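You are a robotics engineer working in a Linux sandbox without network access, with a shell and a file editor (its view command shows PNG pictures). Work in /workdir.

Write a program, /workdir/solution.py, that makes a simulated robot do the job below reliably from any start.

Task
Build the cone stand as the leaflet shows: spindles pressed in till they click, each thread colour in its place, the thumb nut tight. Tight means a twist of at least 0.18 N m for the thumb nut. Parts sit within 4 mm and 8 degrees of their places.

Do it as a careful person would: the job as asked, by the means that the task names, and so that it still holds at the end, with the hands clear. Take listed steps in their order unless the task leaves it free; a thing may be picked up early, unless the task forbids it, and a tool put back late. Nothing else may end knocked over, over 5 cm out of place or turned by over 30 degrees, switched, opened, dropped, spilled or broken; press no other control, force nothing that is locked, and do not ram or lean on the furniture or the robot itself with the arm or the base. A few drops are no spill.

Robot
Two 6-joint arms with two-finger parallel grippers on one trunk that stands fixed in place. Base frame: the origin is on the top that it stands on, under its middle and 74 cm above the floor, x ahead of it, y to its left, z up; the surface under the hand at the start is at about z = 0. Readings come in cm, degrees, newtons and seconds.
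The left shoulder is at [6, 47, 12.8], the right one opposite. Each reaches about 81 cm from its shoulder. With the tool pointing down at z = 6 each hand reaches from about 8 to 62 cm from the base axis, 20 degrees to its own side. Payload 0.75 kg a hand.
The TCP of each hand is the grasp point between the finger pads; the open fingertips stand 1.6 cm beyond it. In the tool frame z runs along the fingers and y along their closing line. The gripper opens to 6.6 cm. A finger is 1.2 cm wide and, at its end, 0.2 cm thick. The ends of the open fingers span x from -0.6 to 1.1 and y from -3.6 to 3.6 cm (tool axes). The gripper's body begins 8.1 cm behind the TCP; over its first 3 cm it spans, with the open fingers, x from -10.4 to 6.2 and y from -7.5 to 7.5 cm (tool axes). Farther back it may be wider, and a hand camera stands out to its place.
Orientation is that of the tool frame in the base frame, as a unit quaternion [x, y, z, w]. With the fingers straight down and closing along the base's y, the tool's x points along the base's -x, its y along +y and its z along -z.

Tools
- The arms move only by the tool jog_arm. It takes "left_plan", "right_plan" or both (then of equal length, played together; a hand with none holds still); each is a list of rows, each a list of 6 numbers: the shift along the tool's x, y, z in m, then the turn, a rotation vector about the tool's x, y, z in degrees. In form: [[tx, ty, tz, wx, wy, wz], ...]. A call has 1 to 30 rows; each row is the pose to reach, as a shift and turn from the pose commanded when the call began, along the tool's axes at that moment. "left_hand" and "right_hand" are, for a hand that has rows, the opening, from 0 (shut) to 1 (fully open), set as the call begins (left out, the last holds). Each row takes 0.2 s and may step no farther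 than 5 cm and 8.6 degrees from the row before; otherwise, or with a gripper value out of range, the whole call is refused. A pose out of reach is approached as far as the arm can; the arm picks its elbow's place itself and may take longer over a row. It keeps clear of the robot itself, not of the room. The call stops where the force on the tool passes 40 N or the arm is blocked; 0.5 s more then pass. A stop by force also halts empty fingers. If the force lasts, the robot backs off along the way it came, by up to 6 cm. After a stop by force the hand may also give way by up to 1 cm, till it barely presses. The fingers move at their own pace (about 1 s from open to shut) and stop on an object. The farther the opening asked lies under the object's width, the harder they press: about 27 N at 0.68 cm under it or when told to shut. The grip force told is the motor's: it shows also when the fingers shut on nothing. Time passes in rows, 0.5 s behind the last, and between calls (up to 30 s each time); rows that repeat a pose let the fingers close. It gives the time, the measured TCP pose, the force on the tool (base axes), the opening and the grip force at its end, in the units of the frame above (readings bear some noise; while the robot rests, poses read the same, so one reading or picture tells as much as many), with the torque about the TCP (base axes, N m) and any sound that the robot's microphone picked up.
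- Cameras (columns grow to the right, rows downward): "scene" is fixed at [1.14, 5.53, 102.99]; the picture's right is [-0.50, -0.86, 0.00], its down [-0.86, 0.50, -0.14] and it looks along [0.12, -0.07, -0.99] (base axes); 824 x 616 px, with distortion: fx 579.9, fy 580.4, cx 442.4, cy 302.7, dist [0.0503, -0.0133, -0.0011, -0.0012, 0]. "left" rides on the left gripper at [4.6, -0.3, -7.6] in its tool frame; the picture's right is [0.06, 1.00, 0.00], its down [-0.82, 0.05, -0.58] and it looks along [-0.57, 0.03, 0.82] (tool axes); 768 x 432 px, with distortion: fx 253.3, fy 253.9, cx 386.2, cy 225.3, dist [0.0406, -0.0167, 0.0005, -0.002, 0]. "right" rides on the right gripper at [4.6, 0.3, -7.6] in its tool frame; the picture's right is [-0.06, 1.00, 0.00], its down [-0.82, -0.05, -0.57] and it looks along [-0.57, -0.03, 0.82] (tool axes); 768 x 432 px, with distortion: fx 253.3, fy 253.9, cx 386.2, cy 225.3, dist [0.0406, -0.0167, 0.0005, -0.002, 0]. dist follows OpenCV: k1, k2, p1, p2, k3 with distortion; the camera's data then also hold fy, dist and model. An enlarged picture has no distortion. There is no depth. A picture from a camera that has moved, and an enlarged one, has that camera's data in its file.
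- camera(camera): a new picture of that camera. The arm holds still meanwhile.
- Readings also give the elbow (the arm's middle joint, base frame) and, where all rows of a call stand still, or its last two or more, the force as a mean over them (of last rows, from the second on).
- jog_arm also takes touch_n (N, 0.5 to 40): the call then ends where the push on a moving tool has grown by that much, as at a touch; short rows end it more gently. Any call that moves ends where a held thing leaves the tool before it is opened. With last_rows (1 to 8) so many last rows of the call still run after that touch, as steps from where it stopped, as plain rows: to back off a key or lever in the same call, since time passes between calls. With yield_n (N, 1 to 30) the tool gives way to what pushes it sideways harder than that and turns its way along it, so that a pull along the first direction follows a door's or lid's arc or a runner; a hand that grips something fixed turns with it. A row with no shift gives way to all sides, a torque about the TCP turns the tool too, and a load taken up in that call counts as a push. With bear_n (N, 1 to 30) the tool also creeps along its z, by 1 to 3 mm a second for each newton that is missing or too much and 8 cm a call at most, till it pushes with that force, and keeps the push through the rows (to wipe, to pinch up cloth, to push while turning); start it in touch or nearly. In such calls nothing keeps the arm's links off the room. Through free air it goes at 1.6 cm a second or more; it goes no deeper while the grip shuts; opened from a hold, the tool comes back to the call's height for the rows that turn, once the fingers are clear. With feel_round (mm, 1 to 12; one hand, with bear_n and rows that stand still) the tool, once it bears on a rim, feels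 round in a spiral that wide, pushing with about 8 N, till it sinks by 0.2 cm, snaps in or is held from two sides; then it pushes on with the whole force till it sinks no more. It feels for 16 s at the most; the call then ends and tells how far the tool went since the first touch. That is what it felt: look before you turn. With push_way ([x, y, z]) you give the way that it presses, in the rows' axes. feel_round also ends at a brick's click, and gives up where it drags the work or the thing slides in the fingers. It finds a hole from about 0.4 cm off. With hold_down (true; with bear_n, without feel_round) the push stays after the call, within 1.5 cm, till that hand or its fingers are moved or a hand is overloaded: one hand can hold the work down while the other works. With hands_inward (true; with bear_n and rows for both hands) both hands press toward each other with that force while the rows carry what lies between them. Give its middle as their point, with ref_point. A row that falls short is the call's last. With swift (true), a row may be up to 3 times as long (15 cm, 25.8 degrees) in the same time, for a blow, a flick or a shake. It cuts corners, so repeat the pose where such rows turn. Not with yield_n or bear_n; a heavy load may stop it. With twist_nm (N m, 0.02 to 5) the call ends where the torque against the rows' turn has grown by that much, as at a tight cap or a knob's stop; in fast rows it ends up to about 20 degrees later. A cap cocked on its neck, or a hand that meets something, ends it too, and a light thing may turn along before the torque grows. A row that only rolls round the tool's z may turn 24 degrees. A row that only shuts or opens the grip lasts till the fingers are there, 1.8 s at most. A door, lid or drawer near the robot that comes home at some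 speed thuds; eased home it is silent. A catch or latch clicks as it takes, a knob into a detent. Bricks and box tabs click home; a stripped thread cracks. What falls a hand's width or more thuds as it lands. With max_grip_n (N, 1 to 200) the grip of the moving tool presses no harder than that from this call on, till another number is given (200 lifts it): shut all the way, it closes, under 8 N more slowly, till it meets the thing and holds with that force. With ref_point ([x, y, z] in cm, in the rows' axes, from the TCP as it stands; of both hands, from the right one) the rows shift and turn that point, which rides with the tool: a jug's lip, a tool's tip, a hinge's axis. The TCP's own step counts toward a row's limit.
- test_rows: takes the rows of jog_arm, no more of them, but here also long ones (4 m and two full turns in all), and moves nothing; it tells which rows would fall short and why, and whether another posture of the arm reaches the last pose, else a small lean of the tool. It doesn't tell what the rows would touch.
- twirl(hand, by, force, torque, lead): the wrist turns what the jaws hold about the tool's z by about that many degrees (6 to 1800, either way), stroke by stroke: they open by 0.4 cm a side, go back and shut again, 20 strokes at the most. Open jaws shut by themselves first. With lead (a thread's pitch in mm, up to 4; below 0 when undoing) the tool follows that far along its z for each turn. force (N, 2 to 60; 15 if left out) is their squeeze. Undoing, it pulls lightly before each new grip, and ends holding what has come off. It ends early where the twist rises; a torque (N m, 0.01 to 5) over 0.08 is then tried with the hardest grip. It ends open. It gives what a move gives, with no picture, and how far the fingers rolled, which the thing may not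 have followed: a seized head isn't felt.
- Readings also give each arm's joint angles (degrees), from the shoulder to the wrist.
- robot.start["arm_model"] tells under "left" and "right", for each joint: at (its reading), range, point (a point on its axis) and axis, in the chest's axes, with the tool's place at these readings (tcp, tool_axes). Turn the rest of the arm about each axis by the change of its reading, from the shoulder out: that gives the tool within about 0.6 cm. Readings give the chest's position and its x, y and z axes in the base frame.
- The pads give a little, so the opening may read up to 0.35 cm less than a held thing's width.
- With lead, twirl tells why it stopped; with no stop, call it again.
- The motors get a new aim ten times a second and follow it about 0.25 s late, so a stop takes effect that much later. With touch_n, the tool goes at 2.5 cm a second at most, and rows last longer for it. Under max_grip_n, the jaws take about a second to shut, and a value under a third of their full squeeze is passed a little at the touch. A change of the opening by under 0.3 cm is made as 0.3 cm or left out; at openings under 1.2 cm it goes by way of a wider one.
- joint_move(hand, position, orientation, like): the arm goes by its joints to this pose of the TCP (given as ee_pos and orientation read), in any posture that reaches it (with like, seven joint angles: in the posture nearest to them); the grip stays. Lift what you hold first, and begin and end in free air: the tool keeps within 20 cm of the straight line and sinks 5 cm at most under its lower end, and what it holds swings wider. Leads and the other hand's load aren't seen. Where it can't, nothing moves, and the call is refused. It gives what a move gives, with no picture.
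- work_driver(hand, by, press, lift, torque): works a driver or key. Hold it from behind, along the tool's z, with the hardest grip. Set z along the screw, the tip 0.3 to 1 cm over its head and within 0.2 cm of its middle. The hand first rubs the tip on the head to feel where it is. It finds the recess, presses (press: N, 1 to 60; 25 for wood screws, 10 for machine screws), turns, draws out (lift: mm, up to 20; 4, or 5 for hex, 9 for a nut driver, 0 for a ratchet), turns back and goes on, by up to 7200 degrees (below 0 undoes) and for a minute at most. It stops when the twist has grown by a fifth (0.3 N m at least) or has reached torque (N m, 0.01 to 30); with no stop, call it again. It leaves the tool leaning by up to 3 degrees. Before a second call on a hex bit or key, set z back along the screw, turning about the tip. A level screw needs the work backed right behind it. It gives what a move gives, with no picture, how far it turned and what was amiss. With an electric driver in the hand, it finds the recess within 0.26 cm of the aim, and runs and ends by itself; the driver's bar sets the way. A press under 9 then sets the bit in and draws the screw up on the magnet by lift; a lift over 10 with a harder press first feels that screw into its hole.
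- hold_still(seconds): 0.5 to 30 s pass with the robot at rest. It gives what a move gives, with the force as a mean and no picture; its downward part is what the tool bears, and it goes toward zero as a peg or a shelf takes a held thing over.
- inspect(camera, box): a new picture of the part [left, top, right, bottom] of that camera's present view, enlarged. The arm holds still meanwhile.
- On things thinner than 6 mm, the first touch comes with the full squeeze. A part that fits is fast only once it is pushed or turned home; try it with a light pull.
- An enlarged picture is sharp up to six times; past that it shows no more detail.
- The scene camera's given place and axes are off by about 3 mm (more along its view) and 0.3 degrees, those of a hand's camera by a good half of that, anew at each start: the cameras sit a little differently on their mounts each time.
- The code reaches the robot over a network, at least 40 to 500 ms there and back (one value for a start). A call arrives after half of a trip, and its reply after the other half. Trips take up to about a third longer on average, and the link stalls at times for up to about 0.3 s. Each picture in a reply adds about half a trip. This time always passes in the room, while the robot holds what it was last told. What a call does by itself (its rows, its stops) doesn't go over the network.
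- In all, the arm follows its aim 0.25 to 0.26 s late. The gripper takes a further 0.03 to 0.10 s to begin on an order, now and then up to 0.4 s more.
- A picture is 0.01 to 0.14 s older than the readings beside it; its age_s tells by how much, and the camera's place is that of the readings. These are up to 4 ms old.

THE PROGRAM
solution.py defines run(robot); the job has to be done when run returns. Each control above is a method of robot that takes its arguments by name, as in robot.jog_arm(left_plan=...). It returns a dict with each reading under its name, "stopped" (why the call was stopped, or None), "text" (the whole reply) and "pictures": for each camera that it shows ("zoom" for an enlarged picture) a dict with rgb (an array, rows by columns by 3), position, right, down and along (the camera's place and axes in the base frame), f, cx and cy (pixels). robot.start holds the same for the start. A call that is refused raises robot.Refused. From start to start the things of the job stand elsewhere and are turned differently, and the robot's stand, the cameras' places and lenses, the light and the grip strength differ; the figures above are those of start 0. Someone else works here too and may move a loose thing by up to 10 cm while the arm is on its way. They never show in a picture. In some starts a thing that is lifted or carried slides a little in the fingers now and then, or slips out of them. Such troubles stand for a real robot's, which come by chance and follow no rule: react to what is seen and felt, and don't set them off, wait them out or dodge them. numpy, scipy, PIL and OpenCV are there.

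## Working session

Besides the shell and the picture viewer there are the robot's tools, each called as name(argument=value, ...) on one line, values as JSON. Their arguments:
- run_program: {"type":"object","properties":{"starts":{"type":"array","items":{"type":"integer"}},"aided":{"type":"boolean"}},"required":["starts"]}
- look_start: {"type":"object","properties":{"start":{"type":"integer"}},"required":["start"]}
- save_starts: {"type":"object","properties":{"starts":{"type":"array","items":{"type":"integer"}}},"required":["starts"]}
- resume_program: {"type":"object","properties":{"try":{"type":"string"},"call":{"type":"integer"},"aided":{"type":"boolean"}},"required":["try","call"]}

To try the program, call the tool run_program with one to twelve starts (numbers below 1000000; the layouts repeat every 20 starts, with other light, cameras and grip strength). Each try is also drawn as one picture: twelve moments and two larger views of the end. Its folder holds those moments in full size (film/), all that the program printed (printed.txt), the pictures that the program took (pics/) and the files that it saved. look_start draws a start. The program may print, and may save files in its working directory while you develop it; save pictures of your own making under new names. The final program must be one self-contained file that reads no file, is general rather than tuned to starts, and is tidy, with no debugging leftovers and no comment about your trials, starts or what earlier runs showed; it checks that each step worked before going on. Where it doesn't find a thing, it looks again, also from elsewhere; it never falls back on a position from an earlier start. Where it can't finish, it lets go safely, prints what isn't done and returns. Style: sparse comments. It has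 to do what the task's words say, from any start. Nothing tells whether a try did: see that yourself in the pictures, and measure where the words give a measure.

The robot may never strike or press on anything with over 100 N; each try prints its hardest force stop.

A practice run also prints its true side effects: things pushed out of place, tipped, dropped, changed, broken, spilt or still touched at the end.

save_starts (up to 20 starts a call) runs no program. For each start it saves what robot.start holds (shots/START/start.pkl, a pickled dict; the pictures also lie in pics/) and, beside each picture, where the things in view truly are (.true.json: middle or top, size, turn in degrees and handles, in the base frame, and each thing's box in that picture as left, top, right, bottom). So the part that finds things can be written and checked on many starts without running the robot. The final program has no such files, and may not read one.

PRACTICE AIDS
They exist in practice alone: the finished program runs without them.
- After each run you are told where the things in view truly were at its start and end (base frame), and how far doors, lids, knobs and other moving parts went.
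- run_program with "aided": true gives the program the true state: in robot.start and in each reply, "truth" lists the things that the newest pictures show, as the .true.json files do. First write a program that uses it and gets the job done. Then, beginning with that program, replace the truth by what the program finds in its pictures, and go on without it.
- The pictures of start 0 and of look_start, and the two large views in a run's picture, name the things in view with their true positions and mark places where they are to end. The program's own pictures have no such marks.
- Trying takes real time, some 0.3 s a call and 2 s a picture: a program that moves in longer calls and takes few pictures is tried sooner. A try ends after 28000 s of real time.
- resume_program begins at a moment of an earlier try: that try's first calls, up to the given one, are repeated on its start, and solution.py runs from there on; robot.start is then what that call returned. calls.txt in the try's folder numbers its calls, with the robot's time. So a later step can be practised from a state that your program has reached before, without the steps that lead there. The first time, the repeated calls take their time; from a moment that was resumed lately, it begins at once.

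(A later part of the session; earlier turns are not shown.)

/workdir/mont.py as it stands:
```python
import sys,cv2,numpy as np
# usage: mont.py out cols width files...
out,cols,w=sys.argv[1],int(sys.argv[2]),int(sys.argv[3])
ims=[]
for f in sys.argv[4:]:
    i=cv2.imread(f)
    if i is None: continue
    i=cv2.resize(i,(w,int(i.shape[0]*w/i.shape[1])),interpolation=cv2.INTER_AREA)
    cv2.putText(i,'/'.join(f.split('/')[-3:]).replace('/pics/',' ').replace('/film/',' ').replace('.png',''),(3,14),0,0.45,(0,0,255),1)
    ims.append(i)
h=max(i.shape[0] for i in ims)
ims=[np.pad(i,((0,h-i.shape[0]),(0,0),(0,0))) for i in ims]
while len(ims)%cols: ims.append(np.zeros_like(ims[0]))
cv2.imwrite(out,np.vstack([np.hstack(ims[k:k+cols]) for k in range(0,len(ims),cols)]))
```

```bash
cd /workdir; cat src/g_find.py src/h_pick.py
```

```text
# ---------------------------------------------------------------- finding things

def grounded(kind, R, place, floor):
    """The pose of a part that is turned as R, touches the floor and has its middle over the place."""
    T = pose(R=R) @ pose(-kind.solid.middle)
    return pose((*place[:2], floor - put(T, kind.solid.corners)[:, 2].min())) @ T


def resting(kind, place, yaw, fallen=False, floor=MAT):
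    """The pose of a part that stands or lies on its side."""
    R = spin(yaw)
    if fallen:
        z0, r0, z1, r1, _ = kind.flanks[0]
        R = R @ spin(90 + np.degrees(np.arctan2(r0 - r1, z1 - z0)), 0)
    return grounded(kind, R, place, floor)


def spindle_holes(room):
    return ([room.all(BLOCK)[0].T @ pose(hole) for hole in BLOCK_HOLES]
            + [room.base.T @ pose((*hole, SPINDLE_FOOT + 0.4)) for hole in HOLES])


def footings(room, view, kind, T, floor):
    """The poses that look like T in the view and in which the part would rest. The floor is for parts that stay put."""
    middle, upright = put(T, kind.solid.middle), T[2, 2] > 0.8
    if upright or not kind.round:
        axis = T[:3, abs(T[2, :3]).argmax()]
        T = about(middle, tipped(axis * np.sign(axis[2]), UP)) @ T

    def lowered(T, height):
        ray = middle - view.T[:3, 3]
        return pose(ray * (height - put(T, kind.solid.corners)[:, 2].min()) / ray[2]) @ T

    if kind in (BASE, LEAFLET, BLOCK):
        return [lowered(T, floor)]
    if kind is SPINDLE and upright:
        foot = lowered(T, floor)[:3, 3]
        rests = [hole[:3, 3] for hole in spindle_holes(room)] + [np.r_[foot[:2], height] for height in room.floors(foot)]
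        return [lowered(T, rest[2]) for rest in rests if norm((foot - rest) * (1, 1, 3)) < 2.5]
    if kind is MAST:
        on_rests = RESTS.distance(room.mat.T, put(lowered(T, 0.9), kind.solid.cloud)) < 0.1
        return [lowered(T, RESTS.high[2] if on_rests else MAT)]
    found = [lowered(T, height) for height in (MAT, 0, *TOPS.values())
             if height in room.floors(put(lowered(T, height), kind.solid.middle))]
    place, radius = put(lowered(T, MAT / 2), kind.solid.middle), kind.solid.high[0]
    beyond = room.mat.beyond(place)
    for side in np.flatnonzero((beyond > -0.6) & (beyond.max() < radius + 2)) if upright and kind.round else ():
        outward = room.mat.T[:3, side] * np.sign(room.mat.T[:3, side] @ (place - room.mat.middle))
        run = radius + np.clip(beyond[side] - 0.2 * kind.solid.middle[2], 0, radius)
        found.append(lowered(about(middle, tipped(UP, UP + outward * MAT / run)) @ T, 0))
    return found


def refine(view, kind, T, screens, rise=0.3, tilt=0.5, reaches=(0.6, 0.4, 0.25, 0.15)):
    """Fits a part's edges, starting from T. Gives the share of them that match and its pose."""
    middle = put(T, kind.solid.middle)
    changes, matched = align([(view, edges_in(view, kind, T, screens), lambda D: inv(view.T) @ about(middle, D[0]) @ T)],
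                             [(0.6, 0.6, rise, tilt, tilt, 0.01 if kind.round and T[2, 2] > 0.9 else 5)], reaches)
    return share_of(matched), about(middle, changes[0]) @ T


def visible(view, kind, T, screens):
    return in_sight(view, put(T, kind.fixed[::3, :3]), screens).mean()


def spot(room, view, kind, poses, radius, but=(), moved=False):
    """The likeliest part of that kind round the poses that is not known yet: its merit and its pose."""
    screens, floor = room.screens(but), put(poses[0], kind.solid.corners)[:, 2].min()
    step = 0.6 if norm(kind.solid.high - kind.solid.low) > 16 and kind is not MAST else 0.35

    def doubt(T):
        middle = put(T, kind.solid.middle)
        missed = sum(other is kind and norm(place - middle) < 2.5 for other, place in room.misses)
        far = np.clip(0.012 * (room.mat.beyond(middle).max() - 5) if room.mat else 0, 0, 0.15)
        return far + 0.08 * missed + (0.3 * max(0.7 - room.novelty(put(T, kind.solid.cloud[::5])), 0) if moved else 0)

    def appraised(T):
        share, T = refine(view, kind, T, screens, *((0.05, 0.1) if kind is SPINDLE else (0.25, 2.5 if kind.round else 0.1)))
        crowded = (moved or radius > 5) and any(other.kind.solid.distance(other.T, put(T, kind.solid.cloud)) < -0.5
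                                                for other in room.things if other not in but)
        return (share + outline_scores(view, kind, T, np.zeros((1, 3)), step, screens)[0]) / 2 - doubt(T) - 0.15 * crowded, T

    found = []
    scanned = sorted(scan(view, kind, poses, radius, step)[:400], key=lambda pair: 2 * doubt(pair[1]) - pair[0])
    for T in poses[:1] * (radius < 5) + [T for _, T in scanned]:
        if len(found) == 6:
            break
        if not room.taken(put(T, kind.solid.middle), but) and visible(view, kind, T, screens) > 0.4:
            options = [appraised(F) for F in footings(room, view, kind, T, floor) if not room.taken(put(F, kind.solid.middle), but)]
            found += [likeliest(options)] if options else []
    DEV.cands = np.array([f[0] for f in sorted(found, key=lambda pair: -pair[0])])  #dev
    for merit, T in sorted(found, key=lambda pair: -pair[0])[:2]:
        if 0.45 < merit < 0.8:
            along = np.outer((-2.4, -1.2, 1.2, 2.4) if kind in (SPINDLE, MAST) and abs(T[2, 2]) < 0.5 else (), T[:3, 2])
            found += [appraised(pose(shift) @ T) for shift in np.r_[lathe((0, 2 * step), sides=4), along]]
    return likeliest(found)


def likeliest(found):
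    return max(found, key=lambda pair: pair[0], default=(0, None))


PARTS = [('base', BASE, 1), ('leaflet', LEAFLET, 1), ('spindle block', BLOCK, 1), ('red cone', CONES[0], 1),
         ('yellow cone', CONES[1], 1), ('blue cone', CONES[2], 1), ('guide bar', BAR, 1), ('foam pad', PAD, 3),
         ('cone holder', HOLDER, 3), ('mast', MAST, 1), ('thumb nut', NUT, 1)]


def stances(kind, place, any_way=False, floor=MAT):
    """The ways in which a part may rest at the place: as laid out, or in any way."""
    if kind is LEAFLET:
        return [resting(kind, place, 0, floor=0)]
    if not any_way:
        yaws = (0,) if kind.round or kind is BLOCK else (0, 180)
        return [resting(kind, place, yaw, kind is MAST, RESTS.high[2] if kind is MAST else floor) for yaw in yaws]
    if kind.round:
        fallen = range(0, 180 if kind is SPINDLE else 360, 12) if kind.flanks else ()
        return [resting(kind, place, 0, floor=floor)] + [resting(kind, place, yaw, True, floor) for yaw in fallen]
    return [resting(kind, place, yaw, kind is MAST, floor) for yaw in range(0, 360, 5)]


def swivelled(kind, T, most):
    """T, and the poses in which the part would rest there if it had been pushed round by up to that much."""
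    middle = put(T, kind.solid.middle)
    if kind.round and T[2, 2] > 0.9:
        return [T] + stances(kind, middle) * bool(T[2, 2] < 0.999)
    return [about(middle, spin(angle)) @ T for angle in sorted(range(-most, most + 1, 5), key=abs)]


def survey(room, views, least, any_way=False, parts=PARTS):
    """Adds the parts that are still unknown and show in the views. Gives the names of those that stay unknown."""
    missing = []
    for name, kind, count in parts:
        for _ in range(count - len(room.all(kind))):
            place, radius = ((50, 0), 18) if kind is LEAFLET else ((26, 0), 44)
            merit, T = likeliest([spot(room, view, kind, stances(kind, place, any_way), radius) for view in views])
            if merit < least:
                missing.append(name)
                break
            DEV.note('found', name, merit, put(T, kind.solid.middle), heading_of(T[:3, 0]), DEV.cands[:3])  #dev
            room.things.append(Thing(name, kind, T))
            if kind is BLOCK:
                block = room.things[-1]
                room.things += [Thing('spindle', SPINDLE, block.T @ pose(hole), block) for hole in BLOCK_HOLES]
    return missing


def rise_over(room, arm, target):
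    """Brings the arm's camera well above the target; whether it can get there."""
    poses = [sighting(arm, target, heading, tilt, 32) for heading in range(0, 360, 20) for tilt in (0, 15, 30, 45)]
    cloud = room.cloud(arm)
    for T in sorted(poses, key=lambda T: arm.strain(T) + T[2, 2] * 4)[:12]:
        if arm.strain(T) < 9 and room.clearance(arm, arm.joints_for(T), WIDEST, cloud) > 2:
            with suppress(Trouble):
                room.travel(arm, T, WIDEST)
            return True
    return False


def overview(room, arm, first=()):
    """Pictures of the first places and of the arm's side of the table by its own camera."""
    for target in [*first, *(np.array([x, y * arm.side, 0]) for x, y in ((32, 24), (12, 22), (38, 5)))]:
        if rise_over(room, arm, target):
            yield arm.look()


def refresh(room, view):
    """Follows the loose things that have been moved, as far as the view shows them."""
    held = [arm.held for arm in room.arms]
    for thing in room.things:
        kind, screens = thing.kind, room.screens([thing])
        if thing.carrier or thing in held or kind is LEAFLET or visible(view, kind, thing.T, screens) < 0.5:
            continue
        if refine(view, kind, thing.T, screens, reaches=(0.6, 0.4, 0.25))[0] > 0.5:
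            continue
        merit, T = spot(room, view, kind, swivelled(kind, thing.T, 30), 12, [thing] + room.riders(thing), True)
        DEV.note('refresh', thing.name, merit, T is not None and (T - thing.T)[:3, 3])  #dev
        if merit > 0.75 and norm(put(T, kind.solid.middle) - thing.middle) > 1.5:
            room.move(thing, T)


def looks_round(room, place):
    """Pictures of the table: by the scene camera with the arms out of the way, then by the free hands' cameras."""
    for arm in room.arms:
        room.park(arm)
    yield room.scene()
    for arm in sorted(room.arms, key=lambda arm: norm(arm.shoulder - place)):
        if not arm.held:
            yield from overview(room, arm, [place])
            room.park(arm)


def look_again(room, thing):
    """Finds a thing that has been moved or has fallen: the pose on which the views agree best."""
    kind, own = thing.kind, [thing] + room.riders(thing)
    searches = [([T], 1.5, False) for T in [thing.T] + (spindle_holes(room) if kind is SPINDLE else [])]
    searches += [(stances(kind, thing.middle, True), 14, True), (stances(kind, room.mat.middle), 46, True)]
    if kind.round:
        searches += [(stances(kind, room.all(support)[0].middle, True, top), 11, True) for support, top in TOPS.items()]
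    views, guesses = [], []
    for view in looks_round(room, thing.middle):
        refresh(room, view)
        screens = room.screens(own)
        for T, moved, merits in guesses:
            if visible(view, kind, T, screens) > 0.6:
                merits.append(spot(room, view, kind, [T], 1.5, own, moved)[0])
        for poses, radius, moved in searches + [(stances(kind, room.mat.middle, True), 44, True)] * (not views):
            merit, T = spot(room, view, kind, poses, radius, own, moved)
            if merit: DEV.note('again', thing.name, radius, len(poses), DEV.cands, merit, put(T, kind.solid.middle), T[:3, 2], room.novelty(put(T, kind.solid.cloud[::5])))  #dev
            if merit > 0.55:
                guesses.append((T, moved, [merit] + [spot(room, other, kind, [T], 1.5, own, moved)[0] for other, hiding in views
                                                     if visible(other, kind, T, hiding) > 0.6]))
            if merit > 0.85:
                break
        views.append((view, screens))
        rating, T = likeliest([((sum(merits) + max(merits) + 0.4) / (len(merits) + 2), T) for T, _, merits in guesses])
        DEV.note('rating', rating, rating and put(T, kind.solid.middle))  #dev
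        if rating > 0.7:
            break
    if rating > 0.52 and (kind is not BASE or norm((T - thing.T)[:2]) > 1.5):
        room.move(thing, T)
        thing.carrier = None


# ---------------------------------------------------------------- grasping

PINCH = np.array([0.45, 0, 0.9])
HOVER = 5.5


class Grip:
    """A way to hold a part: the tool's pose in the part's frame."""

    def __init__(self, kind, point, width, heading, tilt, cost):
        self.T = pose(point) @ lean(heading, tilt) @ pose(-PINCH)
        self.T = raised(self.T, max(0, (0.5 if kind is NUT else 0.25) - put(self.T, FINGER)[:, 2].min()))
        self.centred = norm(point[:2]) < 1
        self.width, self.cost = width, cost + (abs(tilt) / 30) ** 1.5 + (tilt < 0)
        self.openings = {min(width + 1.3, WIDEST): 1.5, min(width + 2.2, WIDEST): 0}
        self.fits = hand_solid(round(max(self.openings), 1)).distance(self.T, kind.solid.cloud, HAND_MARGINS) > 0.15


@lru_cache(None)
def grips(kind):
    tilts = (0, 10, 20, 28, 35, 42, 50, 57, 64, 70, -10, -20, -30, -40, -50, -60) + (78, 86, 95, -70, -80, -95) * bool(kind.flanks)
    if kind is BAR:
        spots = [((0, 0, 0.6), 2.6, 0, 0), ((-3.5, 0, 0.6), 1.3, 0, 0)]
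        spots += [((-6.4, y, 0.6), 1.8, 90, abs(y) / 4) for y in (-2.8, 2.8, -6.8, 6.8)]
        found = [Grip(kind, point, width, heading + back, tilt, cost)
                 for point, width, heading, cost in spots for back in (0, 180) for tilt in tilts]
    else:
        spots = {SPINDLE: ((4.0, 1.0), (5.5, 1.0), (7.0, 1.0)), PAD: ((0.5, 5.6),), HOLDER: ((3.2, 2.8), (3.9, 2.8), (1.6, 3.4)),
                 MAST: ((13.5, 1.4), (12, 1.4), (15, 1.4), (17, 1.4)), NUT: ((1.0, 2.6),)}.get(kind, ((6.6, 4.4), (4.2, 4.8), (2.0, 5.15)))
        found = [Grip(kind, (0, 0, height), width, 0, tilt, k + 2 * (width > spots[0][1]))
                 for k, (height, width) in enumerate(spots) for tilt in tilts]
    return [grip for grip in found if grip.fits]


def floor_under(thing):
    return np.clip(thing.corners[:, 2].min(), 0, MAT)


def pick_poses(thing, grip):
    """The poses of the tool for a grip, each with the pose from which it comes."""
    kind, floor = thing.kind, floor_under(thing)
    for end, S in product([thing.T] + [thing.T @ kind.flip] * (kind is SPINDLE and not thing.carrier), kind.spins):
        T = end @ S @ grip.T
        if T[2, 2] < -0.3 and abs(T[2, 1]) < 0.3:
            T = raised(T, np.clip(floor + 0.2 - put(T, FINGER)[:, 2].min(), 0, 0.6))
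            yield T, T @ pose((0, 0, -HOVER)), raised(T, 3.5)


class Seat:
    """Where a part goes: its pose on a carrier, and how far it slides on from the mouth."""

    def __init__(self, carrier, place, entry, drops=(0.0,)):
        self.carrier, self.place, self.entry, self.drops = carrier, place, entry, drops

    @property
    def T(self):
        return self.carrier.T @ self.place

    def above(self, T, height):
        return pose(height * self.carrier.T[:3, 2]) @ T

    def height_of(self, thing):
        return (thing.T[:3, 3] - self.T[:3, 3]) @ self.carrier.T[:3, 2]


def place_poses(kind, seat, grasp, drop=0.0):
    """The seated poses of the tool, each with the poses that it passes."""
    for S in kind.spins:
        T = seat.T @ S @ grasp
        yield seat.above(T, drop), seat.above(T, seat.entry + 2), seat.above(T, drop) @ pose((0, 0, -4))


def easiest(room, arm, options, opening, cloud, floor, limit=np.inf, margin=MARGIN):
    """The option, a list of poses, with least strain and most room: (cost, its first pose)."""
    best = limit, None
    for strain, poses in options:
        if strain >= best[0]:
            break
        clear = 9
        for T in poses:
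            clear = min(clear, room.clearance(arm, arm.joints_for(T), opening, cloud, floor=floor))
            if clear < margin:
                break
        if clear >= margin and strain + 3 * max(0, 0.8 - clear) < best[0]:
            best = strain + 3 * max(0, 0.8 - clear), poses[0]
    return best


def by_strain(arm, options):
    options = [(max(arm.strain(T) for T in poses), poses) for poses in options]
    return sorted((option for option in options if option[0] < np.inf), key=lambda option: option[0])


def placing(room, arm, kind, seat, grasp, opening, cloud, limit=np.inf):
    """The best way to seat a part: (cost, the tool's seated pose, the height over it at which to let go)."""
    best = limit, None, 0
    for drop in seat.drops:
        options = by_strain(arm, place_poses(kind, seat, grasp, drop))
        cost, T = easiest(room, arm, options, opening, cloud, MAT - 0.2, best[0] - drop)
        if T is not None:
            best = cost + drop, seat.above(T, -drop), drop
    return best


def plan(room, things, seat, limit):
    """The best way under the limit to take one of the things to the seat: its cost and (thing, arm, grip, opening, pose)."""
    kind, clouds = things[0].kind, {thing: room.cloud(but=[thing]) for thing in things}
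    choices = []
    for arm, grip in product(room.arms, [grip for grip in grips(kind) if grip.cost < limit and (grip.centred or not seat.entry)]):
        places = by_strain(arm, place_poses(kind, seat, grip.T))
        for thing in things if places else ():
            picks = by_strain(arm, pick_poses(thing, grip))
            for opening, extra in grip.openings.items() if picks else ():
                choices.append((grip.cost + extra + picks[0][0] + places[0][0], thing, arm, grip, opening, picks))
    best = None
    for bound, thing, arm, grip, opening, picks in sorted(choices, key=lambda choice: choice[0]):
        if bound >= limit:
            break
        cost = grip.cost + grip.openings[opening]
        more, T = easiest(room, arm, picks, opening, clouds[thing], floor_under(thing), limit - cost, thing.margin)
        if T is not None:
            cost += more
            more, at, _ = placing(room, arm, kind, seat, grip.T, min(grip.width + 1, WIDEST), clouds[thing], limit - cost)
            if at is not None:
                limit, best = cost + more, (thing, arm, grip, opening, T)
    return limit, best


def free_places(room, thing, R=None):
    """Seats on the mat with room for the thing, the roomiest and nearest first. It is tilted as R, else as it would rest."""
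    kind, cloud = thing.kind, put(inv(room.mat.T), room.cloud(but=[thing]))
    cloud = cloud[cloud[:, 2] < 3]
    if R is None:
        R = resting(kind, (0, 0), 0, kind in (SPINDLE, MAST) or bool(kind.flanks) and thing.T[2, 2] < 0.6)
    places = []
    for yaw in [0] if kind.round and R[2, 2] > 0.999 else range(0, 360, 30):
        stance = grounded(kind, spin(yaw) @ R, (0, 0), MAT)
        half = abs(put(stance, kind.solid.corners)[:, :2]).max(0)
        for place in box(range(-12, 13, 3), range(-30, 31, 3), (0,)):
            T = pose(place) @ stance
            if (abs(place[:2]) + np.minimum(half, 4) < BOARD.solid.high[:2] - 0.5).all():
                spare = kind.solid.distance(T, cloud)
                if spare > 1.5 and not room.taken(put(room.mat.T, place + 1.5 * UP), [thing]):
                    places.append((norm((put(room.mat.T, place) - thing.middle)[:2]) - 10 * spare, T))
    return [Seat(room.mat, T, 0) for _, T in sorted(places, key=lambda pair: pair[0])]


@contextmanager
def supposing(poses):
    present = {thing: thing.T for thing in poses}
    for thing in poses:
        thing.T = poses[thing]
    yield
    for thing in poses:
        thing.T = present[thing]


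def stopover(room, thing, seat, later=()):
    """A place to which the thing can be taken now, and from which to its seat when things stand as they will later."""
    cloud, floor = room.cloud(but=[thing]), floor_under(thing)
    if all(easiest(room, arm, by_strain(arm, pick_poses(thing, grip)), min(grip.openings), cloud, floor, 20, thing.margin)[1] is None
           for grip, arm in product(grips(thing.kind), room.arms)):
        return None
    places = free_places(room, thing)
    best = 30, None
    for batch in (places[k::len(places) // 30 + 1] for k in range(len(places) // 30 + 1)):
        onward = []
        for place in batch:
            with supposing({**dict(later), thing: place.T}):
                onward.append(plan(room, [thing], seat, 12)[0])
        for k in np.argsort(np.floor(onward), kind='stable')[:sum(np.array(onward) < 12)][:12]:
            cost, way = plan(room, [thing], batch[k], best[0] - onward[k] - 1)
            if way:
                best = cost + onward[k], batch[k]
        if best[1]:
            DEV.cost = best[0]  #dev
            return best[1]


def sight(room, view, thing, radius, either_end=False):
    """The pose within the radius in which the thing matches the view best: the share of its edges that do, and the pose."""
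    kind, screens, reaches = thing.kind, room.screens([thing]), (0.4, 0.25, 0.12, 0.08)
    guesses, found = [thing.T] + [thing.T @ kind.flip] * either_end, []
    if kind is SPINDLE and not thing.carrier:
        guesses += [raised(thing.T, rise) for rise in (-1.9, 1.9)]  # in a hole of the block or on its top
    elif kind.round and thing.T[2, 2] < 0.5:
        guesses += stances(kind, thing.middle)
    for guess in guesses:
        merit, seen = spot(room, view, kind, swivelled(kind, guess, 15), radius, [thing])
        if merit > 0.4:
            for T in footings(room, view, kind, seen, put(guess, kind.solid.corners)[:, 2].min()):
                aslant, rod = 0.8 < T[2, 2] < 0.999, kind in (SPINDLE, MAST)
                for slide in np.arange(-3, 3.1, 0.6) if rod and abs(T[2, 2]) < 0.5 else (0,):
                    found.append(refine(view, kind, T @ pose(slide * UP), screens, 0.05 if rod else 0.2, 3 if aslant else 0.1, reaches))
            share, T = refine(view, kind, seen, screens, 0.4, 8, reaches)
            found += [(share - 0.15, T)] * bool(kind is not SPINDLE or T[2, 2] < 0.5)
            DEV.cands = np.array([merit, max(f[0] for f in found) if found else 0])  #dev

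    def evidence(share, T):
        kept = (T[:3, 2] @ thing.T[:3, 2] > 0) - min(norm(put(T, kind.solid.middle) - thing.middle), 2) / 2
        return (share - 0.55) * visible(view, kind, T, screens) + 0.02 * kept

    return max(found, key=lambda pair: evidence(*pair), default=(0, None))


def locate(room, arm, thing, either_end=False):
    """Finds the thing again with the hand's camera."""
    near = (thing.corners[:, None] + box((-2.5, 2.5), (-2.5, 2.5), (0,))).reshape(-1, 3)
    for radius, points in ((4 if either_end else 2.5, near), (13, None)):
        view = arm.look(points)
        share, T = sight(room, view, thing, radius, either_end)
        if share: DEV.note('locate', thing.name, DEV.cands, share, 'moved', (T - thing.T)[:3, 3], 'z', T[2, 3], 'tilt', angle_of(T[:3, 2], UP)); refine(view, thing.kind, T, room.screens([thing]), 0.01, 0.01, (0.08,)); DEV.shot(thing.name)  #dev
        if share > 0.5:
            thing.T = T
            return
    room.misses.append((thing.kind, thing.middle))
    raise Lost(thing)


def look_over(room, thing):
    """Finds the thing again from well above, where all of it shows."""
    for arm in sorted(room.arms, key=lambda arm: norm(arm.shoulder - thing.middle)):
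        if rise_over(room, arm, thing.middle):
            return locate(room, arm, thing, thing.kind is MAST)


def close_on(arm, T, width, squeeze):
    """Goes in to T and shuts the fingers; whether they have met something that wide."""
    arm.slide(T @ pose((0, 0, -2.2)))
    arm.trim(T @ pose((0, 0, -2.2)), PINCH, 0.2, 1)
    arm.slide(T, 0.7)
    if arm.force[2] > 9:  # the fingertips stand on the table
        T = raised(T, np.clip(put(arm.tool, PINCH)[2] - put(T, PINCH)[2] + 0.15, 0.1, 0.5))
        arm.play([arm.joints_for(raised(T, 0.3))] * 2)
    arm.trim(T, PINCH, 0.1, 3)
    DEV.note('  at', put(arm.tool, PINCH) - put(T, PINCH), 'F', arm.force)  #dev
    if norm(put(arm.tool, PINCH) - put(T, PINCH)) > 0.7:
        return False
    arm.jaws(0, max_grip_n=squeeze)
    return width - 0.8 < arm.gap < width + 0.6


def pick(room, things, seat):
    """Takes one of the things with a grip that suits the seat. Gives the arm, or None if there is no such grip."""
    if things[0].kind is MAST:
        look_over(room, things[0])
    for attempt in range(4):
        cost, choice = plan(room, things, seat, 20)
        if not choice:
            return None
        thing, arm, grip, opening, T = choice
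        DEV.note('plan', thing.name, arm.name, cost, opening, 'tilt', angle_of(grip.T[:3, 2], -UP), 'at', put(grip.T, PINCH), arm.joints_for(T))  #dev
        if thing.kind.solid.distance(raised(thing.T, 3.5), room.other(arm).cloud()) < 3:
            room.park(room.other(arm))
        room.travel(arm, T @ pose((0, 0, -HOVER)), opening)
        before, middle = thing.T, thing.middle
        locate(room, arm, thing)
        T = thing.T @ inv(before) @ T
        if norm(thing.middle - middle) < 1.3 and norm(angles(thing.T @ inv(before))) < 5 + 4 * attempt and arm.strain(T) < np.inf:
            break
    else:
        raise Trouble('the %s does not keep still' % thing.name)
    if not close_on(arm, T, grip.width, 12 if thing.kind is PAD else 200):
        arm.failures.append(arm.joints_for(T))
        arm.jaws(opening)
        arm.slide(T @ pose((0, 0, -HOVER)))
        raise Trouble('the fingers missed the %s' % thing.name)
    if thing.T[:3, 2] @ (T @ inv(grip.T))[:3, 2] < 0:
        thing.T = thing.T @ thing.kind.flip
    miss = put(inv(T), put(arm.tool, PINCH)) - PINCH
    DEV.note('grip', thing.name, arm.gap, grip.width, miss, arm.squeeze)  #dev
    arm.held, arm.grasp, arm.width = thing, inv(thing.T) @ T @ pose(miss * (1, 0, 1)), arm.gap
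    thing.carrier = None
    arm.slide(raised(arm.tool, 3.5), 1.0)
    return arm
```

```bash
cd /workdir; ls runs/024_start221/f*mast* runs/024_start239/f*mast* runs/024_start223/f*mast* | grep -v gauge; grep -n 'locate mast\|found mast\|plan mast\|stopover mast\|SEATED. mast\|TRUE.*mast\|lined mast' runs/024_start{239,223}/notes.txt | cut -c1-200; python3 mont.py /tmp/a.jpg 2 800 $(ls runs/024_start221/f*mast* runs/024_start239/f*mast*| grep -v gauge | head -6)
```

```text
runs/024_start221/f059_mast_0.jpg
runs/024_start221/f060_mast_0.jpg
runs/024_start223/f052_mast_0.jpg
runs/024_start223/f053_mast_0.jpg
runs/024_start223/f067_mast_0.jpg
runs/024_start223/f068_mast_0.jpg
runs/024_start239/f059_mast_0.jpg
runs/024_start239/f060_mast_0.jpg
runs/024_start239/notes.txt:14:found mast 0.81 [42.95 -1.88  1.94] 0.25 [0.81 0.63 0.49]
runs/024_start239/notes.txt:362:locate mast [0.84 0.92] 0.92 moved [  0.13 -20.25   0.05] z 1.98 tilt 90.
runs/024_start239/notes.txt:363:plan mast left 9.08 2.7 tilt 60. at [ 0.  0. 12.] [-45.02  39.66  74.35 -26.62  47.37  58.63]
runs/024_start239/notes.txt:366:locate mast [0.78 0.94] 0.94 moved [-0.05 -0.9   0.01] z 1.99 tilt 90.
runs/024_start239/notes.txt:376:lined mast [0.79 0.79] [-0.06 -0.25 -0.  ] [0.71 0.03 0.51] release 0.
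runs/024_start239/notes.txt:390:lined mast [0.81 0.74] [ 0.12 -0.25 -0.43] [0.74 0.4  0.13] release 0.
runs/024_start239/notes.txt:404:lined mast [0.82 0.78] [-0.22 -0.11  0.03] [ 0.36 -0.11  0.  ] release 0.
runs/024_start239/notes.txt:414:lined mast [0.83 0.77] [ 0.04  0.08 -0.19] [ 0.02 -0.21  0.28] release 0.
runs/024_start239/notes.txt:428:SEATED? mast 0.8 [-0.  0. -0.] [0.26 0.83 0.58]
runs/024_start239/notes.txt:429:   TRUE square mast [38.1, -3.0, 14.2] 88. 178 [2.6, 25.7]
runs/024_start223/notes.txt:29:found mast 0.88 [48.55 -0.25  2.08] 179.71 [0.78 0.76 0.75]
runs/024_start223/notes.txt:338:locate mast [0.88 0.78] 0.77 moved [ 0.14  0.97 -0.09] z 1.99 tilt 89.99
runs/024_start223/notes.txt:339:plan mast left 5.18 3.6 tilt 50. at [ 0.   0.  13.5] [-35.7   44.1   70.73 -44.26  50.57 -96.93]
runs/024_start223/notes.txt:340:locate mast [0.69 0.62] 0.62 moved [-0.12  0.06 -0.01] z 1.98 tilt 90.
runs/024_start223/notes.txt:350:lined mast [0.87 0.6 ] [-0.24 -0.5  -0.04] [-0.36  0.25  0.6 ] release 0.
runs/024_start223/notes.txt:360:lined mast [0.81 0.68] [ 0.4   0.48 -0.44] [ 0.05 -0.39 -0.24] release 0.
runs/024_start223/notes.txt:368:lined mast [0.84 0.79] [0.2  0.38 0.  ] [-0.49  1.42 -0.24] release 0.
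runs/024_start223/notes.txt:378:lined mast [0.81 0.76] [-0.6  -0.04 -0.94] [-0.64  0.48  0.56] release 0.
runs/024_start223/notes.txt:388:lined mast [0.82 0.83] [0.6  0.24 0.11] [-0.64 -0.22  0.14] release 0.
runs/024_start223/notes.txt:398:lined mast [0.87 0.74] [-0.19  0.41 -0.45] [-0.96 -0.58  0.3 ] release 0.
runs/024_start223/notes.txt:408:lined mast [0.85 0.78] [ 0.    0.35 -0.27] [-0.79  0.04 -0.44] release 0.
runs/024_start223/notes.txt:415:locate mast [0.91 0.71] 0.71 moved [17.11  9.66 -0.  ] z 1.3 tilt 90.
runs/024_start223/notes.txt:416:plan mast left 6.01 3.6 tilt 70. at [ 0.   0.  13.5] [-49.65  22.39 103.03  24.55  54.98  89.37]
runs/024_start223/notes.txt:417:locate mast [0.89 0.97] 0.97 moved [-0.03 -0.16 -0.  ] z 1.29 tilt 90.
runs/024_start223/notes.txt:426:lined mast [0.88 0.83] [ 0.44 -0.03 -0.07] [-0.22 -0.89 -0.28] release 0.
runs/024_start223/notes.txt:437:SEATED? mast 0.82 [-0.  0.  0.] [-0.47 -0.2   0.13]
runs/024_start223/notes.txt:438:   TRUE square mast [40.9, -2.2, 14.2] 90. 0 [2.6, 25.7]
```

View /tmp/a.jpg

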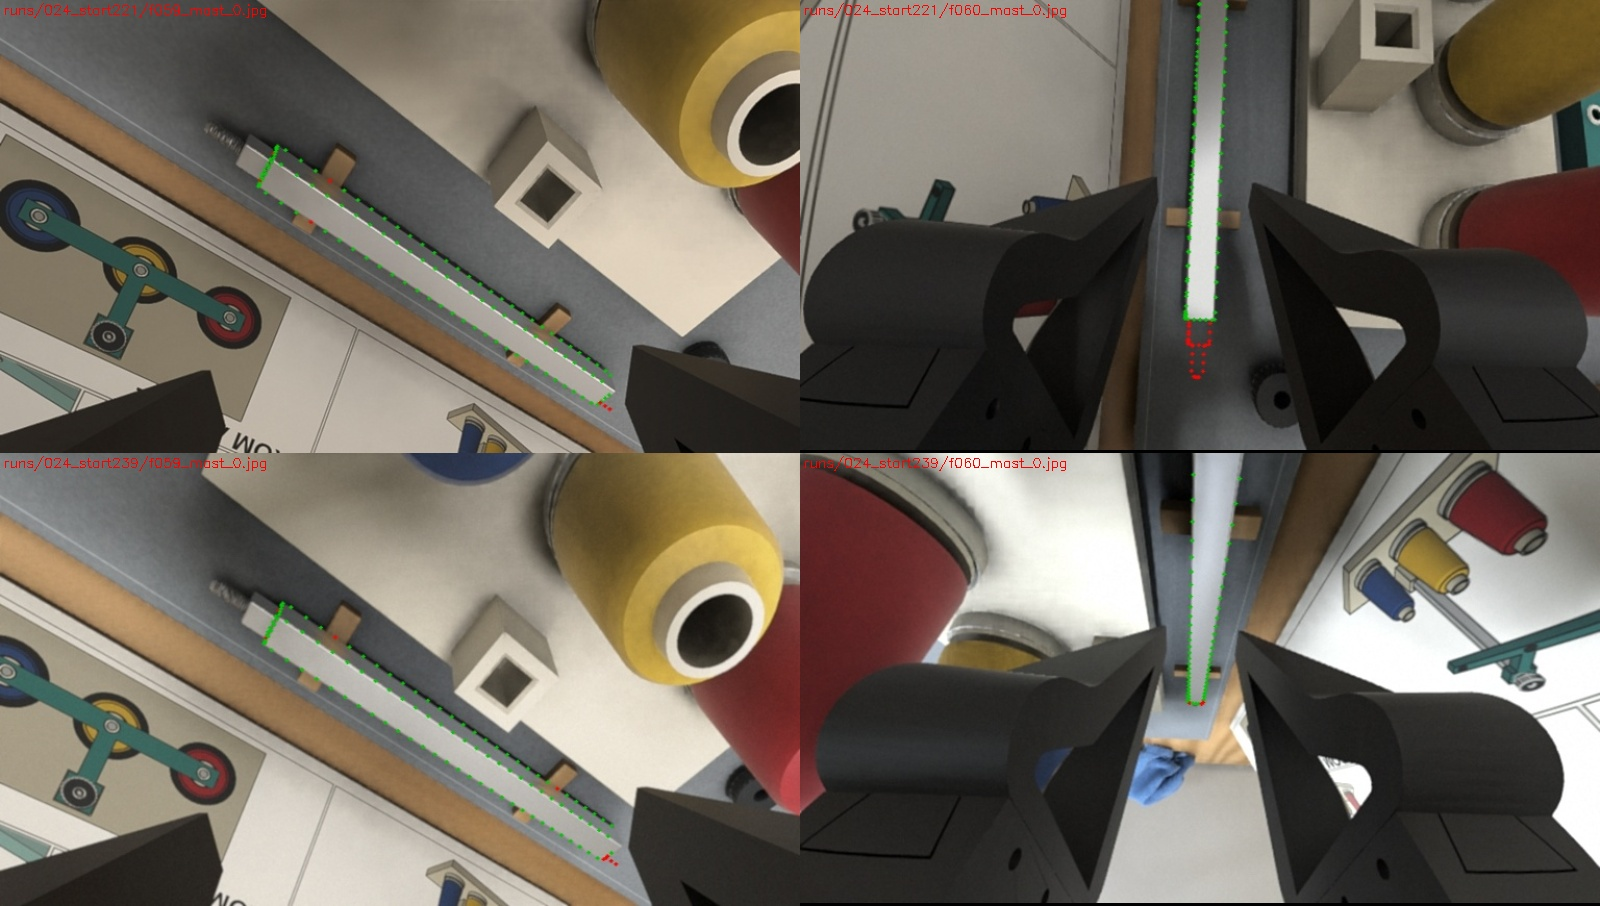

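```bash
cd /workdir; cat src/c_view.py; sed -n 1,25p src/f_cal.py; cat t23.py t25.py t34.py
```

```text
# ---------------------------------------------------------------- pictures

class View:
    def __init__(self, picture):
        self.image = cv2.GaussianBlur(picture['rgb'].astype(np.float32), (0, 0), 0.7)
        self.size = np.array(self.image.shape[1::-1])
        axes = np.column_stack([picture['right'], picture['down'], picture['along']])
        self.T = pose(picture['position'], Rotation.from_matrix(axes).as_matrix())
        self.f = np.array([picture['f'], picture.get('fy', picture['f'])])
        self.centre = np.array([picture['cx'], picture['cy']])
        self.distortion = np.array(picture.get('dist', np.zeros(5)), float)
        self.hand = self.mount = None
        self.rgb = picture['rgb']  #dev

    @property
    def hand_screen(self):
        """The hand that carries the camera, if any."""
        return [(self.hand, self.T @ inv(self.mount), 0.25)] if self.hand else []

    def pixels(self, points):
        """Where points of the camera's frame show."""
        depth = np.maximum(points[..., 2], 1e-3)
        x, y = points[..., 0] / depth, points[..., 1] / depth
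        k1, k2, p1, p2 = self.distortion[:4]
        r2 = np.minimum(x * x + y * y, 3.6)
        gain = 1 + r2 * (k1 + k2 * r2)
        return np.stack([x * gain + 2 * p1 * x * y + p2 * (r2 + 2 * x * x),
                         y * gain + 2 * p2 * x * y + p1 * (r2 + 2 * y * y)], -1) * self.f + self.centre

    def project(self, points):
        return self.pixels(put(inv(self.T), points))

    def shows(self, uv):
        return ((uv > 2) & (uv < self.size - 3)).all(-1)

    def sample(self, uv, image=None):
        uv = uv.astype(np.float32)
        return cv2.remap(self.image if image is None else image, uv[..., 0], uv[..., 1], cv2.INTER_LINEAR,
                         borderMode=cv2.BORDER_REPLICATE)

    @lru_cache(8)
    def tone(self, name):
        """A map in which a part of that colour stands out from its surroundings by about 1."""
        r, g, b = np.moveaxis(np.log(self.image + 8), 2, 0)
        return {'red': lambda: np.clip(r - np.maximum(g, b), 0.2, 0.6) / 0.25,
                'yellow': lambda: np.clip(np.minimum(r, g) - b - np.maximum(r - g - 0.2, 0), 0.1, 1) / 0.25,
                'blue': lambda: np.maximum(b - np.maximum(r, g), -0.1) / 0.2,
                'teal': lambda: np.maximum(np.minimum(g, b) - r, -0.1) / 0.18,
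                'wood': lambda: (r - b) / 0.25,
                'grey': lambda: (b - r) / 0.25,
                'bluish': lambda: (b - r) / 0.06,
                'white': lambda: np.minimum(np.minimum(r, g), b) / 0.2,
                'black': lambda: -np.maximum(np.maximum(r, g), b) / 0.7,
                'steel': lambda: g / 0.2}[name]()

    def trace(self, M, edges):
        """Pixels and outward normals of the edges of a body at M in the camera's frame."""
        points = put(M, edges[:, :3])
        uv = self.pixels(points)
        along, out = (self.pixels(points + 0.01 * edges[:, i:i + 3] @ M[:3, :3].T) - uv for i in (3, 6))
        normal = unit(along)[:, ::-1] * (1, -1)
        return uv, normal * np.where((out * normal).sum(1) < 0, -1, 1)[:, None]

    def seek(self, uv, normal, signs, reach):
        """How far along each normal the likeliest edge lies, and how strong it is."""
        steps = np.arange(-reach - 1.5, reach + 1.51, 0.5)
        spots = uv[:, None] + normal[:, None] * steps[:, None]
        across = normal[:, None, ::-1] * (1, -1)
        colours = sum(self.sample(spots + k * across) for k in (-2, -1, 0, 1, 2)) / 5
        change = colours[:, :-4] - colours[:, 4:]
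        strength = norm(change, axis=2) / np.sqrt(colours[:, 2:-2].mean(2) + 20) / 1.6
        strength *= (change.sum(2) * signs[:, None] >= 0) & self.shows(spots[:, 2:-2])
        a, b, c = strength[:, :-2], strength[:, 1:-1], strength[:, 2:]
        peaks = b * ((b >= a) & (b > c))
        steps = steps[3:-3]
        best = ((np.minimum(peaks, 3) ** 0.7 + 0.01 * peaks) * np.exp(-0.5 * (steps / reach) ** 2)).argmax(1)
        at = np.arange(len(uv)), best
        return steps[best] + 0.25 * (a - c)[at] / np.minimum((a - 2 * b + c)[at], -1e-6), peaks[at]


def in_sight(view, points, screens):
    """Which points show in the view past the screens, each a solid with its pose."""
    seen = view.shows(view.project(points))
    for solid, T, grown in screens + view.hand_screen:
        if seen.any():
            seen[seen] = ~solid.hides(put(inv(T), points[seen]), put(inv(T), view.T[:3, 3]), grown)
    return seen


def edges_in(view, kind, T, screens):
    edges = kind.edges(put(inv(T), view.T[:3, 3]))
    points = put(T, edges[:, :3])
    return edges[in_sight(view, points, screens) & (norm(points - view.T[:3, 3], axis=1) > 3.5)]


def align(links, spreads, reaches, start=0):
    """Finds the small pose changes, within their spreads, that lay model edges on the edges in the pictures.

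    A link is a view, edge samples and a function from the changes to the body's pose in that camera's frame.
    Gives the changes and, for each link, which of its samples were matched.
    """
    size = 6 * len(spreads)
    firmness = 1 / np.r_[np.ravel(spreads), np.full(len(links), 0.4)] ** 2
    state = np.r_[np.zeros(size) + np.ravel(start), np.zeros(len(links))]
    owner = np.concatenate([np.full(len(edges), k) for k, (_, edges, _) in enumerate(links)])

    def changes(x):
        return [nudge(d) for d in x[:size].reshape(-1, 6)]

    for reach in reaches:
        now, tried = changes(state), [changes(state + step) for step in 0.01 * np.eye(size, len(state))]
        rows = []
        for k, (view, edges, place) in enumerate(links):
            if len(edges):
                uv, normal = view.trace(place(now), edges)
                span = max(1.5, round(reach * view.f[0] / np.median(put(place(now), edges[:, :3])[:, 2])))
                slopes = np.zeros((len(edges), len(state)))
                for i, other in enumerate(tried):
                    slopes[:, i] = ((view.pixels(put(place(other), edges[:, :3])) - uv) * normal).sum(1) / 0.01
                slopes[:, size + k] = edges[:, 9]
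                offset, strength = view.seek(uv + normal * edges[:, 9:] * state[size + k], normal, edges[:, 9], span)
                rows.append(np.c_[slopes, offset, strength, np.full(len(edges), span)])
        if not rows:
            return changes(state), [np.zeros(0, bool)] * len(links)
        rows = np.vstack(rows)
        slopes, (offset, strength, span) = rows[:, :-3], rows[:, -3:].T
        step = np.zeros(len(state))
        for share in (1, 0.5, 0.3, 0.2):
            scale = np.maximum(share * span, 0.7)
            weight = np.clip((strength - 0.25) / 0.8, 0, 1) / (1 + ((offset - slopes @ step) / scale) ** 2) ** 2
            step = np.linalg.solve(slopes.T @ (slopes * weight[:, None]) + np.diag(firmness),
                                   slopes.T @ (weight * offset) - firmness * state)
        state += step
    matched = (abs(offset - slopes @ step) < np.maximum(0.6 * span, 1)) & (strength > 0.45)
    DEV.overlay(links, changes(state), matched, owner)  #dev
    return changes(state), [matched[owner == k] for k in range(len(links))]


def share_of(matched):
    return sum(map(np.sum, matched)) / max(sum(map(len, matched)), 14)


def rim_pairs(view, kind, T, width):
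    """Pairs of points just inside and just outside the outline of a part at T."""
    eye = put(inv(T), view.T[:3, 3])
    edges = kind.edges(eye)
    rays = unit(edges[:, :3] - eye)
    out = width * unit(np.cross(rays, edges[:, 3:6]))
    first, second = (kind.solid.hides(edges[:, :3] + side * out + 30 * rays, eye) for side in (-1, 1))
    out, points = (out * np.where(first, 1, -1)[:, None])[first != second], edges[first != second, :3]
    inner = points - out + {BASE: PLATE, PAD: 1}.get(kind, 0) * UP * (points[:, 2:] < 0.1)  # white sides may be in shade
    every = slice(None, None, len(points) // 45 + 1)
    return put(T, inner[every]), put(T, (points + out)[every])


def outline_scores(view, kind, T, shifts, width, screens=None):
    """How well the outline of a part at T shows by its colour, for each shift."""
    tone = view.tone('bluish' if kind is PAD and T[2, 3] > PLATE else kind.tone)
    pairs = rim_pairs(view, kind, T, width)
    if len(pairs[0]) < 6:
        return np.zeros(len(shifts))
    inner, outer = (view.project(points + shifts[:, None]) for points in pairs)
    contrast = view.sample(inner, tone) - view.sample(outer, tone)
    contrast = np.tanh(1.3 * np.maximum(abs(contrast) if kind.tone == 'steel' else contrast, -0.3))
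    clear = view.shows(inner) & view.shows(outer) & (not screens or in_sight(view, pairs[0], screens))
    return np.where(clear, contrast, 0.3).mean(1)


def scan(view, kind, poses, radius, step=0.35):
    """Places within a radius of the poses where the outline of a part shows by its colour: (score, pose), best first."""
    found = []
    for T in poses:
        cells = max(1, int(min(radius, 0.06 * norm(T[:3, 3] - view.T[:3, 3])) / step))
        grid = step * box(range(-cells, cells + 1), range(-cells, cells + 1), (0,))
        pitch = (2 * cells + 1) * step
        tiles = range(-round(radius / pitch - 0.01), round(radius / pitch - 0.01) + 1)
        peaks = []
        for shift in pitch * box(tiles, tiles, (0,)):
            tile = pose(shift) @ T
            if view.shows(view.project(put(tile, kind.solid.corners))).any():
                score = outline_scores(view, kind, tile, grid, max(step, 0.3))
                top = cv2.dilate(score.reshape(2 * cells + 1, -1), np.ones((5, 5))).ravel()
                peaks += [(score[k], shift + grid[k]) for k in np.flatnonzero((score >= top) & (score > 0.42))]
        kept = []
        for score, shift in sorted(peaks, key=lambda pair: -pair[0])[:150]:
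            if all(norm(shift - other) > 2 for other in kept):
                kept.append(shift)
                found.append((score, pose(shift) @ T))
    return sorted(found, key=lambda pair: -pair[0])


# ---------------------------------------------------------------- calibration

def fit_fingers(arm, view):
    """Places the camera on the hand by where the fingers show."""
    changes, (matched,) = align([(view, finger_edges(arm.gap), lambda D: inv(arm.told_mount) @ D[0])],
                                [(0.2, 0.2, 0.25, 0.1, 0.1, 0.1)], (0.5, 0.35, 0.2, 0.1, 0.08))
    if matched.mean() > 0.6:
        arm.mount = pose(-changes[0][:3, 3]) @ arm.told_mount
    DEV.note('fingers', arm.name, changes[0][:3, 3], matched.mean())  #dev


def sighting(arm, target, heading, tilt, distance, off_axis=16):
    """The tool pose from which the camera sees the target just over the fingertips."""
    R = lean(heading, tilt)
    return pose(target - put(R, arm.mount[:3, 3] + distance * spin(-off_axis, 1)[:3, 2]), R)


def find_camera(room, arm, view, base, slack):
    """The camera's true pose from a picture of the base, when it may be turned by up to slack degrees."""
    tone = cv2.GaussianBlur(view.tone('white'), (0, 0), 1.5)
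    rim = BASE.fixed[(BASE.fixed[:, 9] == 1)]
    inner, outer = (put(inv(view.T) @ base.T, rim[:, :3] + side * 0.4 * rim[:, 6:9]) for side in (-1, 1))
    sweep = np.arange(-slack, slack + 0.1, 0.7)
    turns = turn(box(sweep, sweep, np.linspace(-slack, slack, 7) * 0.7))
    fingers = np.zeros(tone.shape, np.float32)
import sys,pickle,numpy as np
from lib import *
import lib
def load(run,tag):
    class R: start={}
    return dev_load(R,pickle.load(open('runs/%s/state_%s.pkl'%(run,tag),'rb')))
def moves(run):
    f=open('runs/%s/moves.pkl'%run,'rb'); M=[]
    while True:
        try: M.append(pickle.load(f))
        except EOFError: break
    T={round(float(l.split()[1]),1):int(l.split()[0]) for l in open('runs/%s/calls.txt'%run) if l.split()[0].isdigit() and 'jog_arm' in l}
    return {T.get(round(m[-1]['time'],1),-1):m for m in M}
if __name__=='__main__':
    room=load('020_start100','step14'); M=moves('020_start100'); L,R=room.arms
    for c in (744,746,748,749,750):
        if c not in M: continue
        r=M[c][-1]; L.read(r); R.read(r); print(c,L.u.round(),L.force,R.force)
    for u in M[749][2][::2]:
        print(u.round(), round(room.clearance(R,u,3.9,L.cloud()),1), round(room.clearance(R,u,3.9,room.cloud(but=room.all(NUT))),1), R.tool_at(u)[:3,3].round(1))
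# recorded pictures of a run with the room as it then was
from t23 import *
import os,re
from dev import load as pic
NAMES={'cone stand base':BASE,'foam pad':PAD,'cone holder':HOLDER,'thread cone':CONES[0],'steel spindle':SPINDLE,'thumb nut':NUT,'square mast':MAST,'thread guide bar':BAR}
def frames(run,want=None):
    d='/workdir/runs/'+run; os.chdir('/workdir'); M=moves(run); cs=sorted(M)
    calls=[int(l.split()[0]) for l in open(d+'/calls.txt') if l.split()[0].isdigit() and l.split()[3] in('camera','inspect')]
    files=sorted((f for f in os.listdir(d+'/pics') if f.endswith('png') and not f.startswith('000')),key=lambda f:int(f.split('_')[0]))
    S=sorted((pickle.load(open(d+'/'+f,'rb'))['calls'],f[6:-4]) for f in os.listdir(d) if f.startswith('state_'))
    for c,f in zip(calls,files):
        if c<S[0][0] or want and not want(c,f): continue
        os.chdir('/workdir'); room=load(run,[t for k,t in S if k<=c][-1]); r=M[max(k for k in cs if k<c)][-1]
        for a in room.arms: a.read(r); a.fix=np.eye(4)
        v=View(pic(d+'/pics/'+f)); arm=None
        if 'scene' in f: v.T=pose(room.scene_shift)@v.T
        else:
            arm=min(room.arms,key=lambda a:norm((a.forward(a.u)@a.told_mount-v.T)[:3,3])); arm.u=arm.inverse(v.T@inv(arm.told_mount))
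            v.T,v.mount,v.hand=arm.tool@arm.mount,arm.mount,hand_solid(round(arm.gap,1))
        nxt=[k for k in cs if k>c]; tr=M[nxt[0]][-1].get('truth',[]) if nxt else []
        os.chdir('/tmp/w'); yield c,f,room,arm,v,tr
# the mast in hand-camera pictures taken before it is picked
from t25 import *
rng=np.random.default_rng(0)
for run in sys.argv[1:]:
    os.chdir('/workdir'); M=moves(run); cs=sorted(M); o=[]
    def want(c,f):
        m=M[max(k for k in cs if k<c)]; t=[t for t in m[-1].get('truth') or [] if t['name']=='square mast']
        return 'scene' not in f and t and abs(t[0]['centre'][2]-2)<.05 and any(k.endswith('_hand') for k in m[5])
    n=0
    for c,f,room,arm,v,tr in frames(run,want):
        th=room.all(MAST)[0]; t=[t for t in tr if t['name']=='square mast']; B=[t for t in tr if 'base' in t['name']]
        if not t or not B or abs(t[0]['centre'][2]-2)>.05: continue
        true=pose(np.array(t[0]['centre'])+(room.base.middle-B[0]['centre'])*(1,1,0))@spin(90,0)@pose(-MAST.solid.middle)
        vis=visible(v,MAST,true,room.screens([th])); d=norm(v.T[:3,3]-put(true,MAST.solid.middle)); hover=d<17 and put(arm.tool,PINCH)[2]<9
        if vis<(.5 if hover else .9) or d>36 or not hover and n>2: continue
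        n+=not hover; s='%d %s d%.0f:'%(c,'HOVER' if hover else 'far',d)
        for flip in (0,) if hover else (0,1):
            th.T=pose(rng.normal(0,(.15,.2,0) if hover else (.5,1.5,0)))@true@(MAST.flip if flip else np.eye(4)); t0=time.time()
            sh,T=sight(room,v,th,2.5 if hover else 4,not hover)
            s+=' NONE' if T is None else ' %.2f %s%s'%(sh,(put(T,MAST.solid.middle)-put(true,MAST.solid.middle))[:2].round(1),' FLIP'*int(T[1,2]>0))
        o.append(s)
    print(run[-3:],' | '.join(o),'%.1fs'%(time.time()-t0),flush=True)
```

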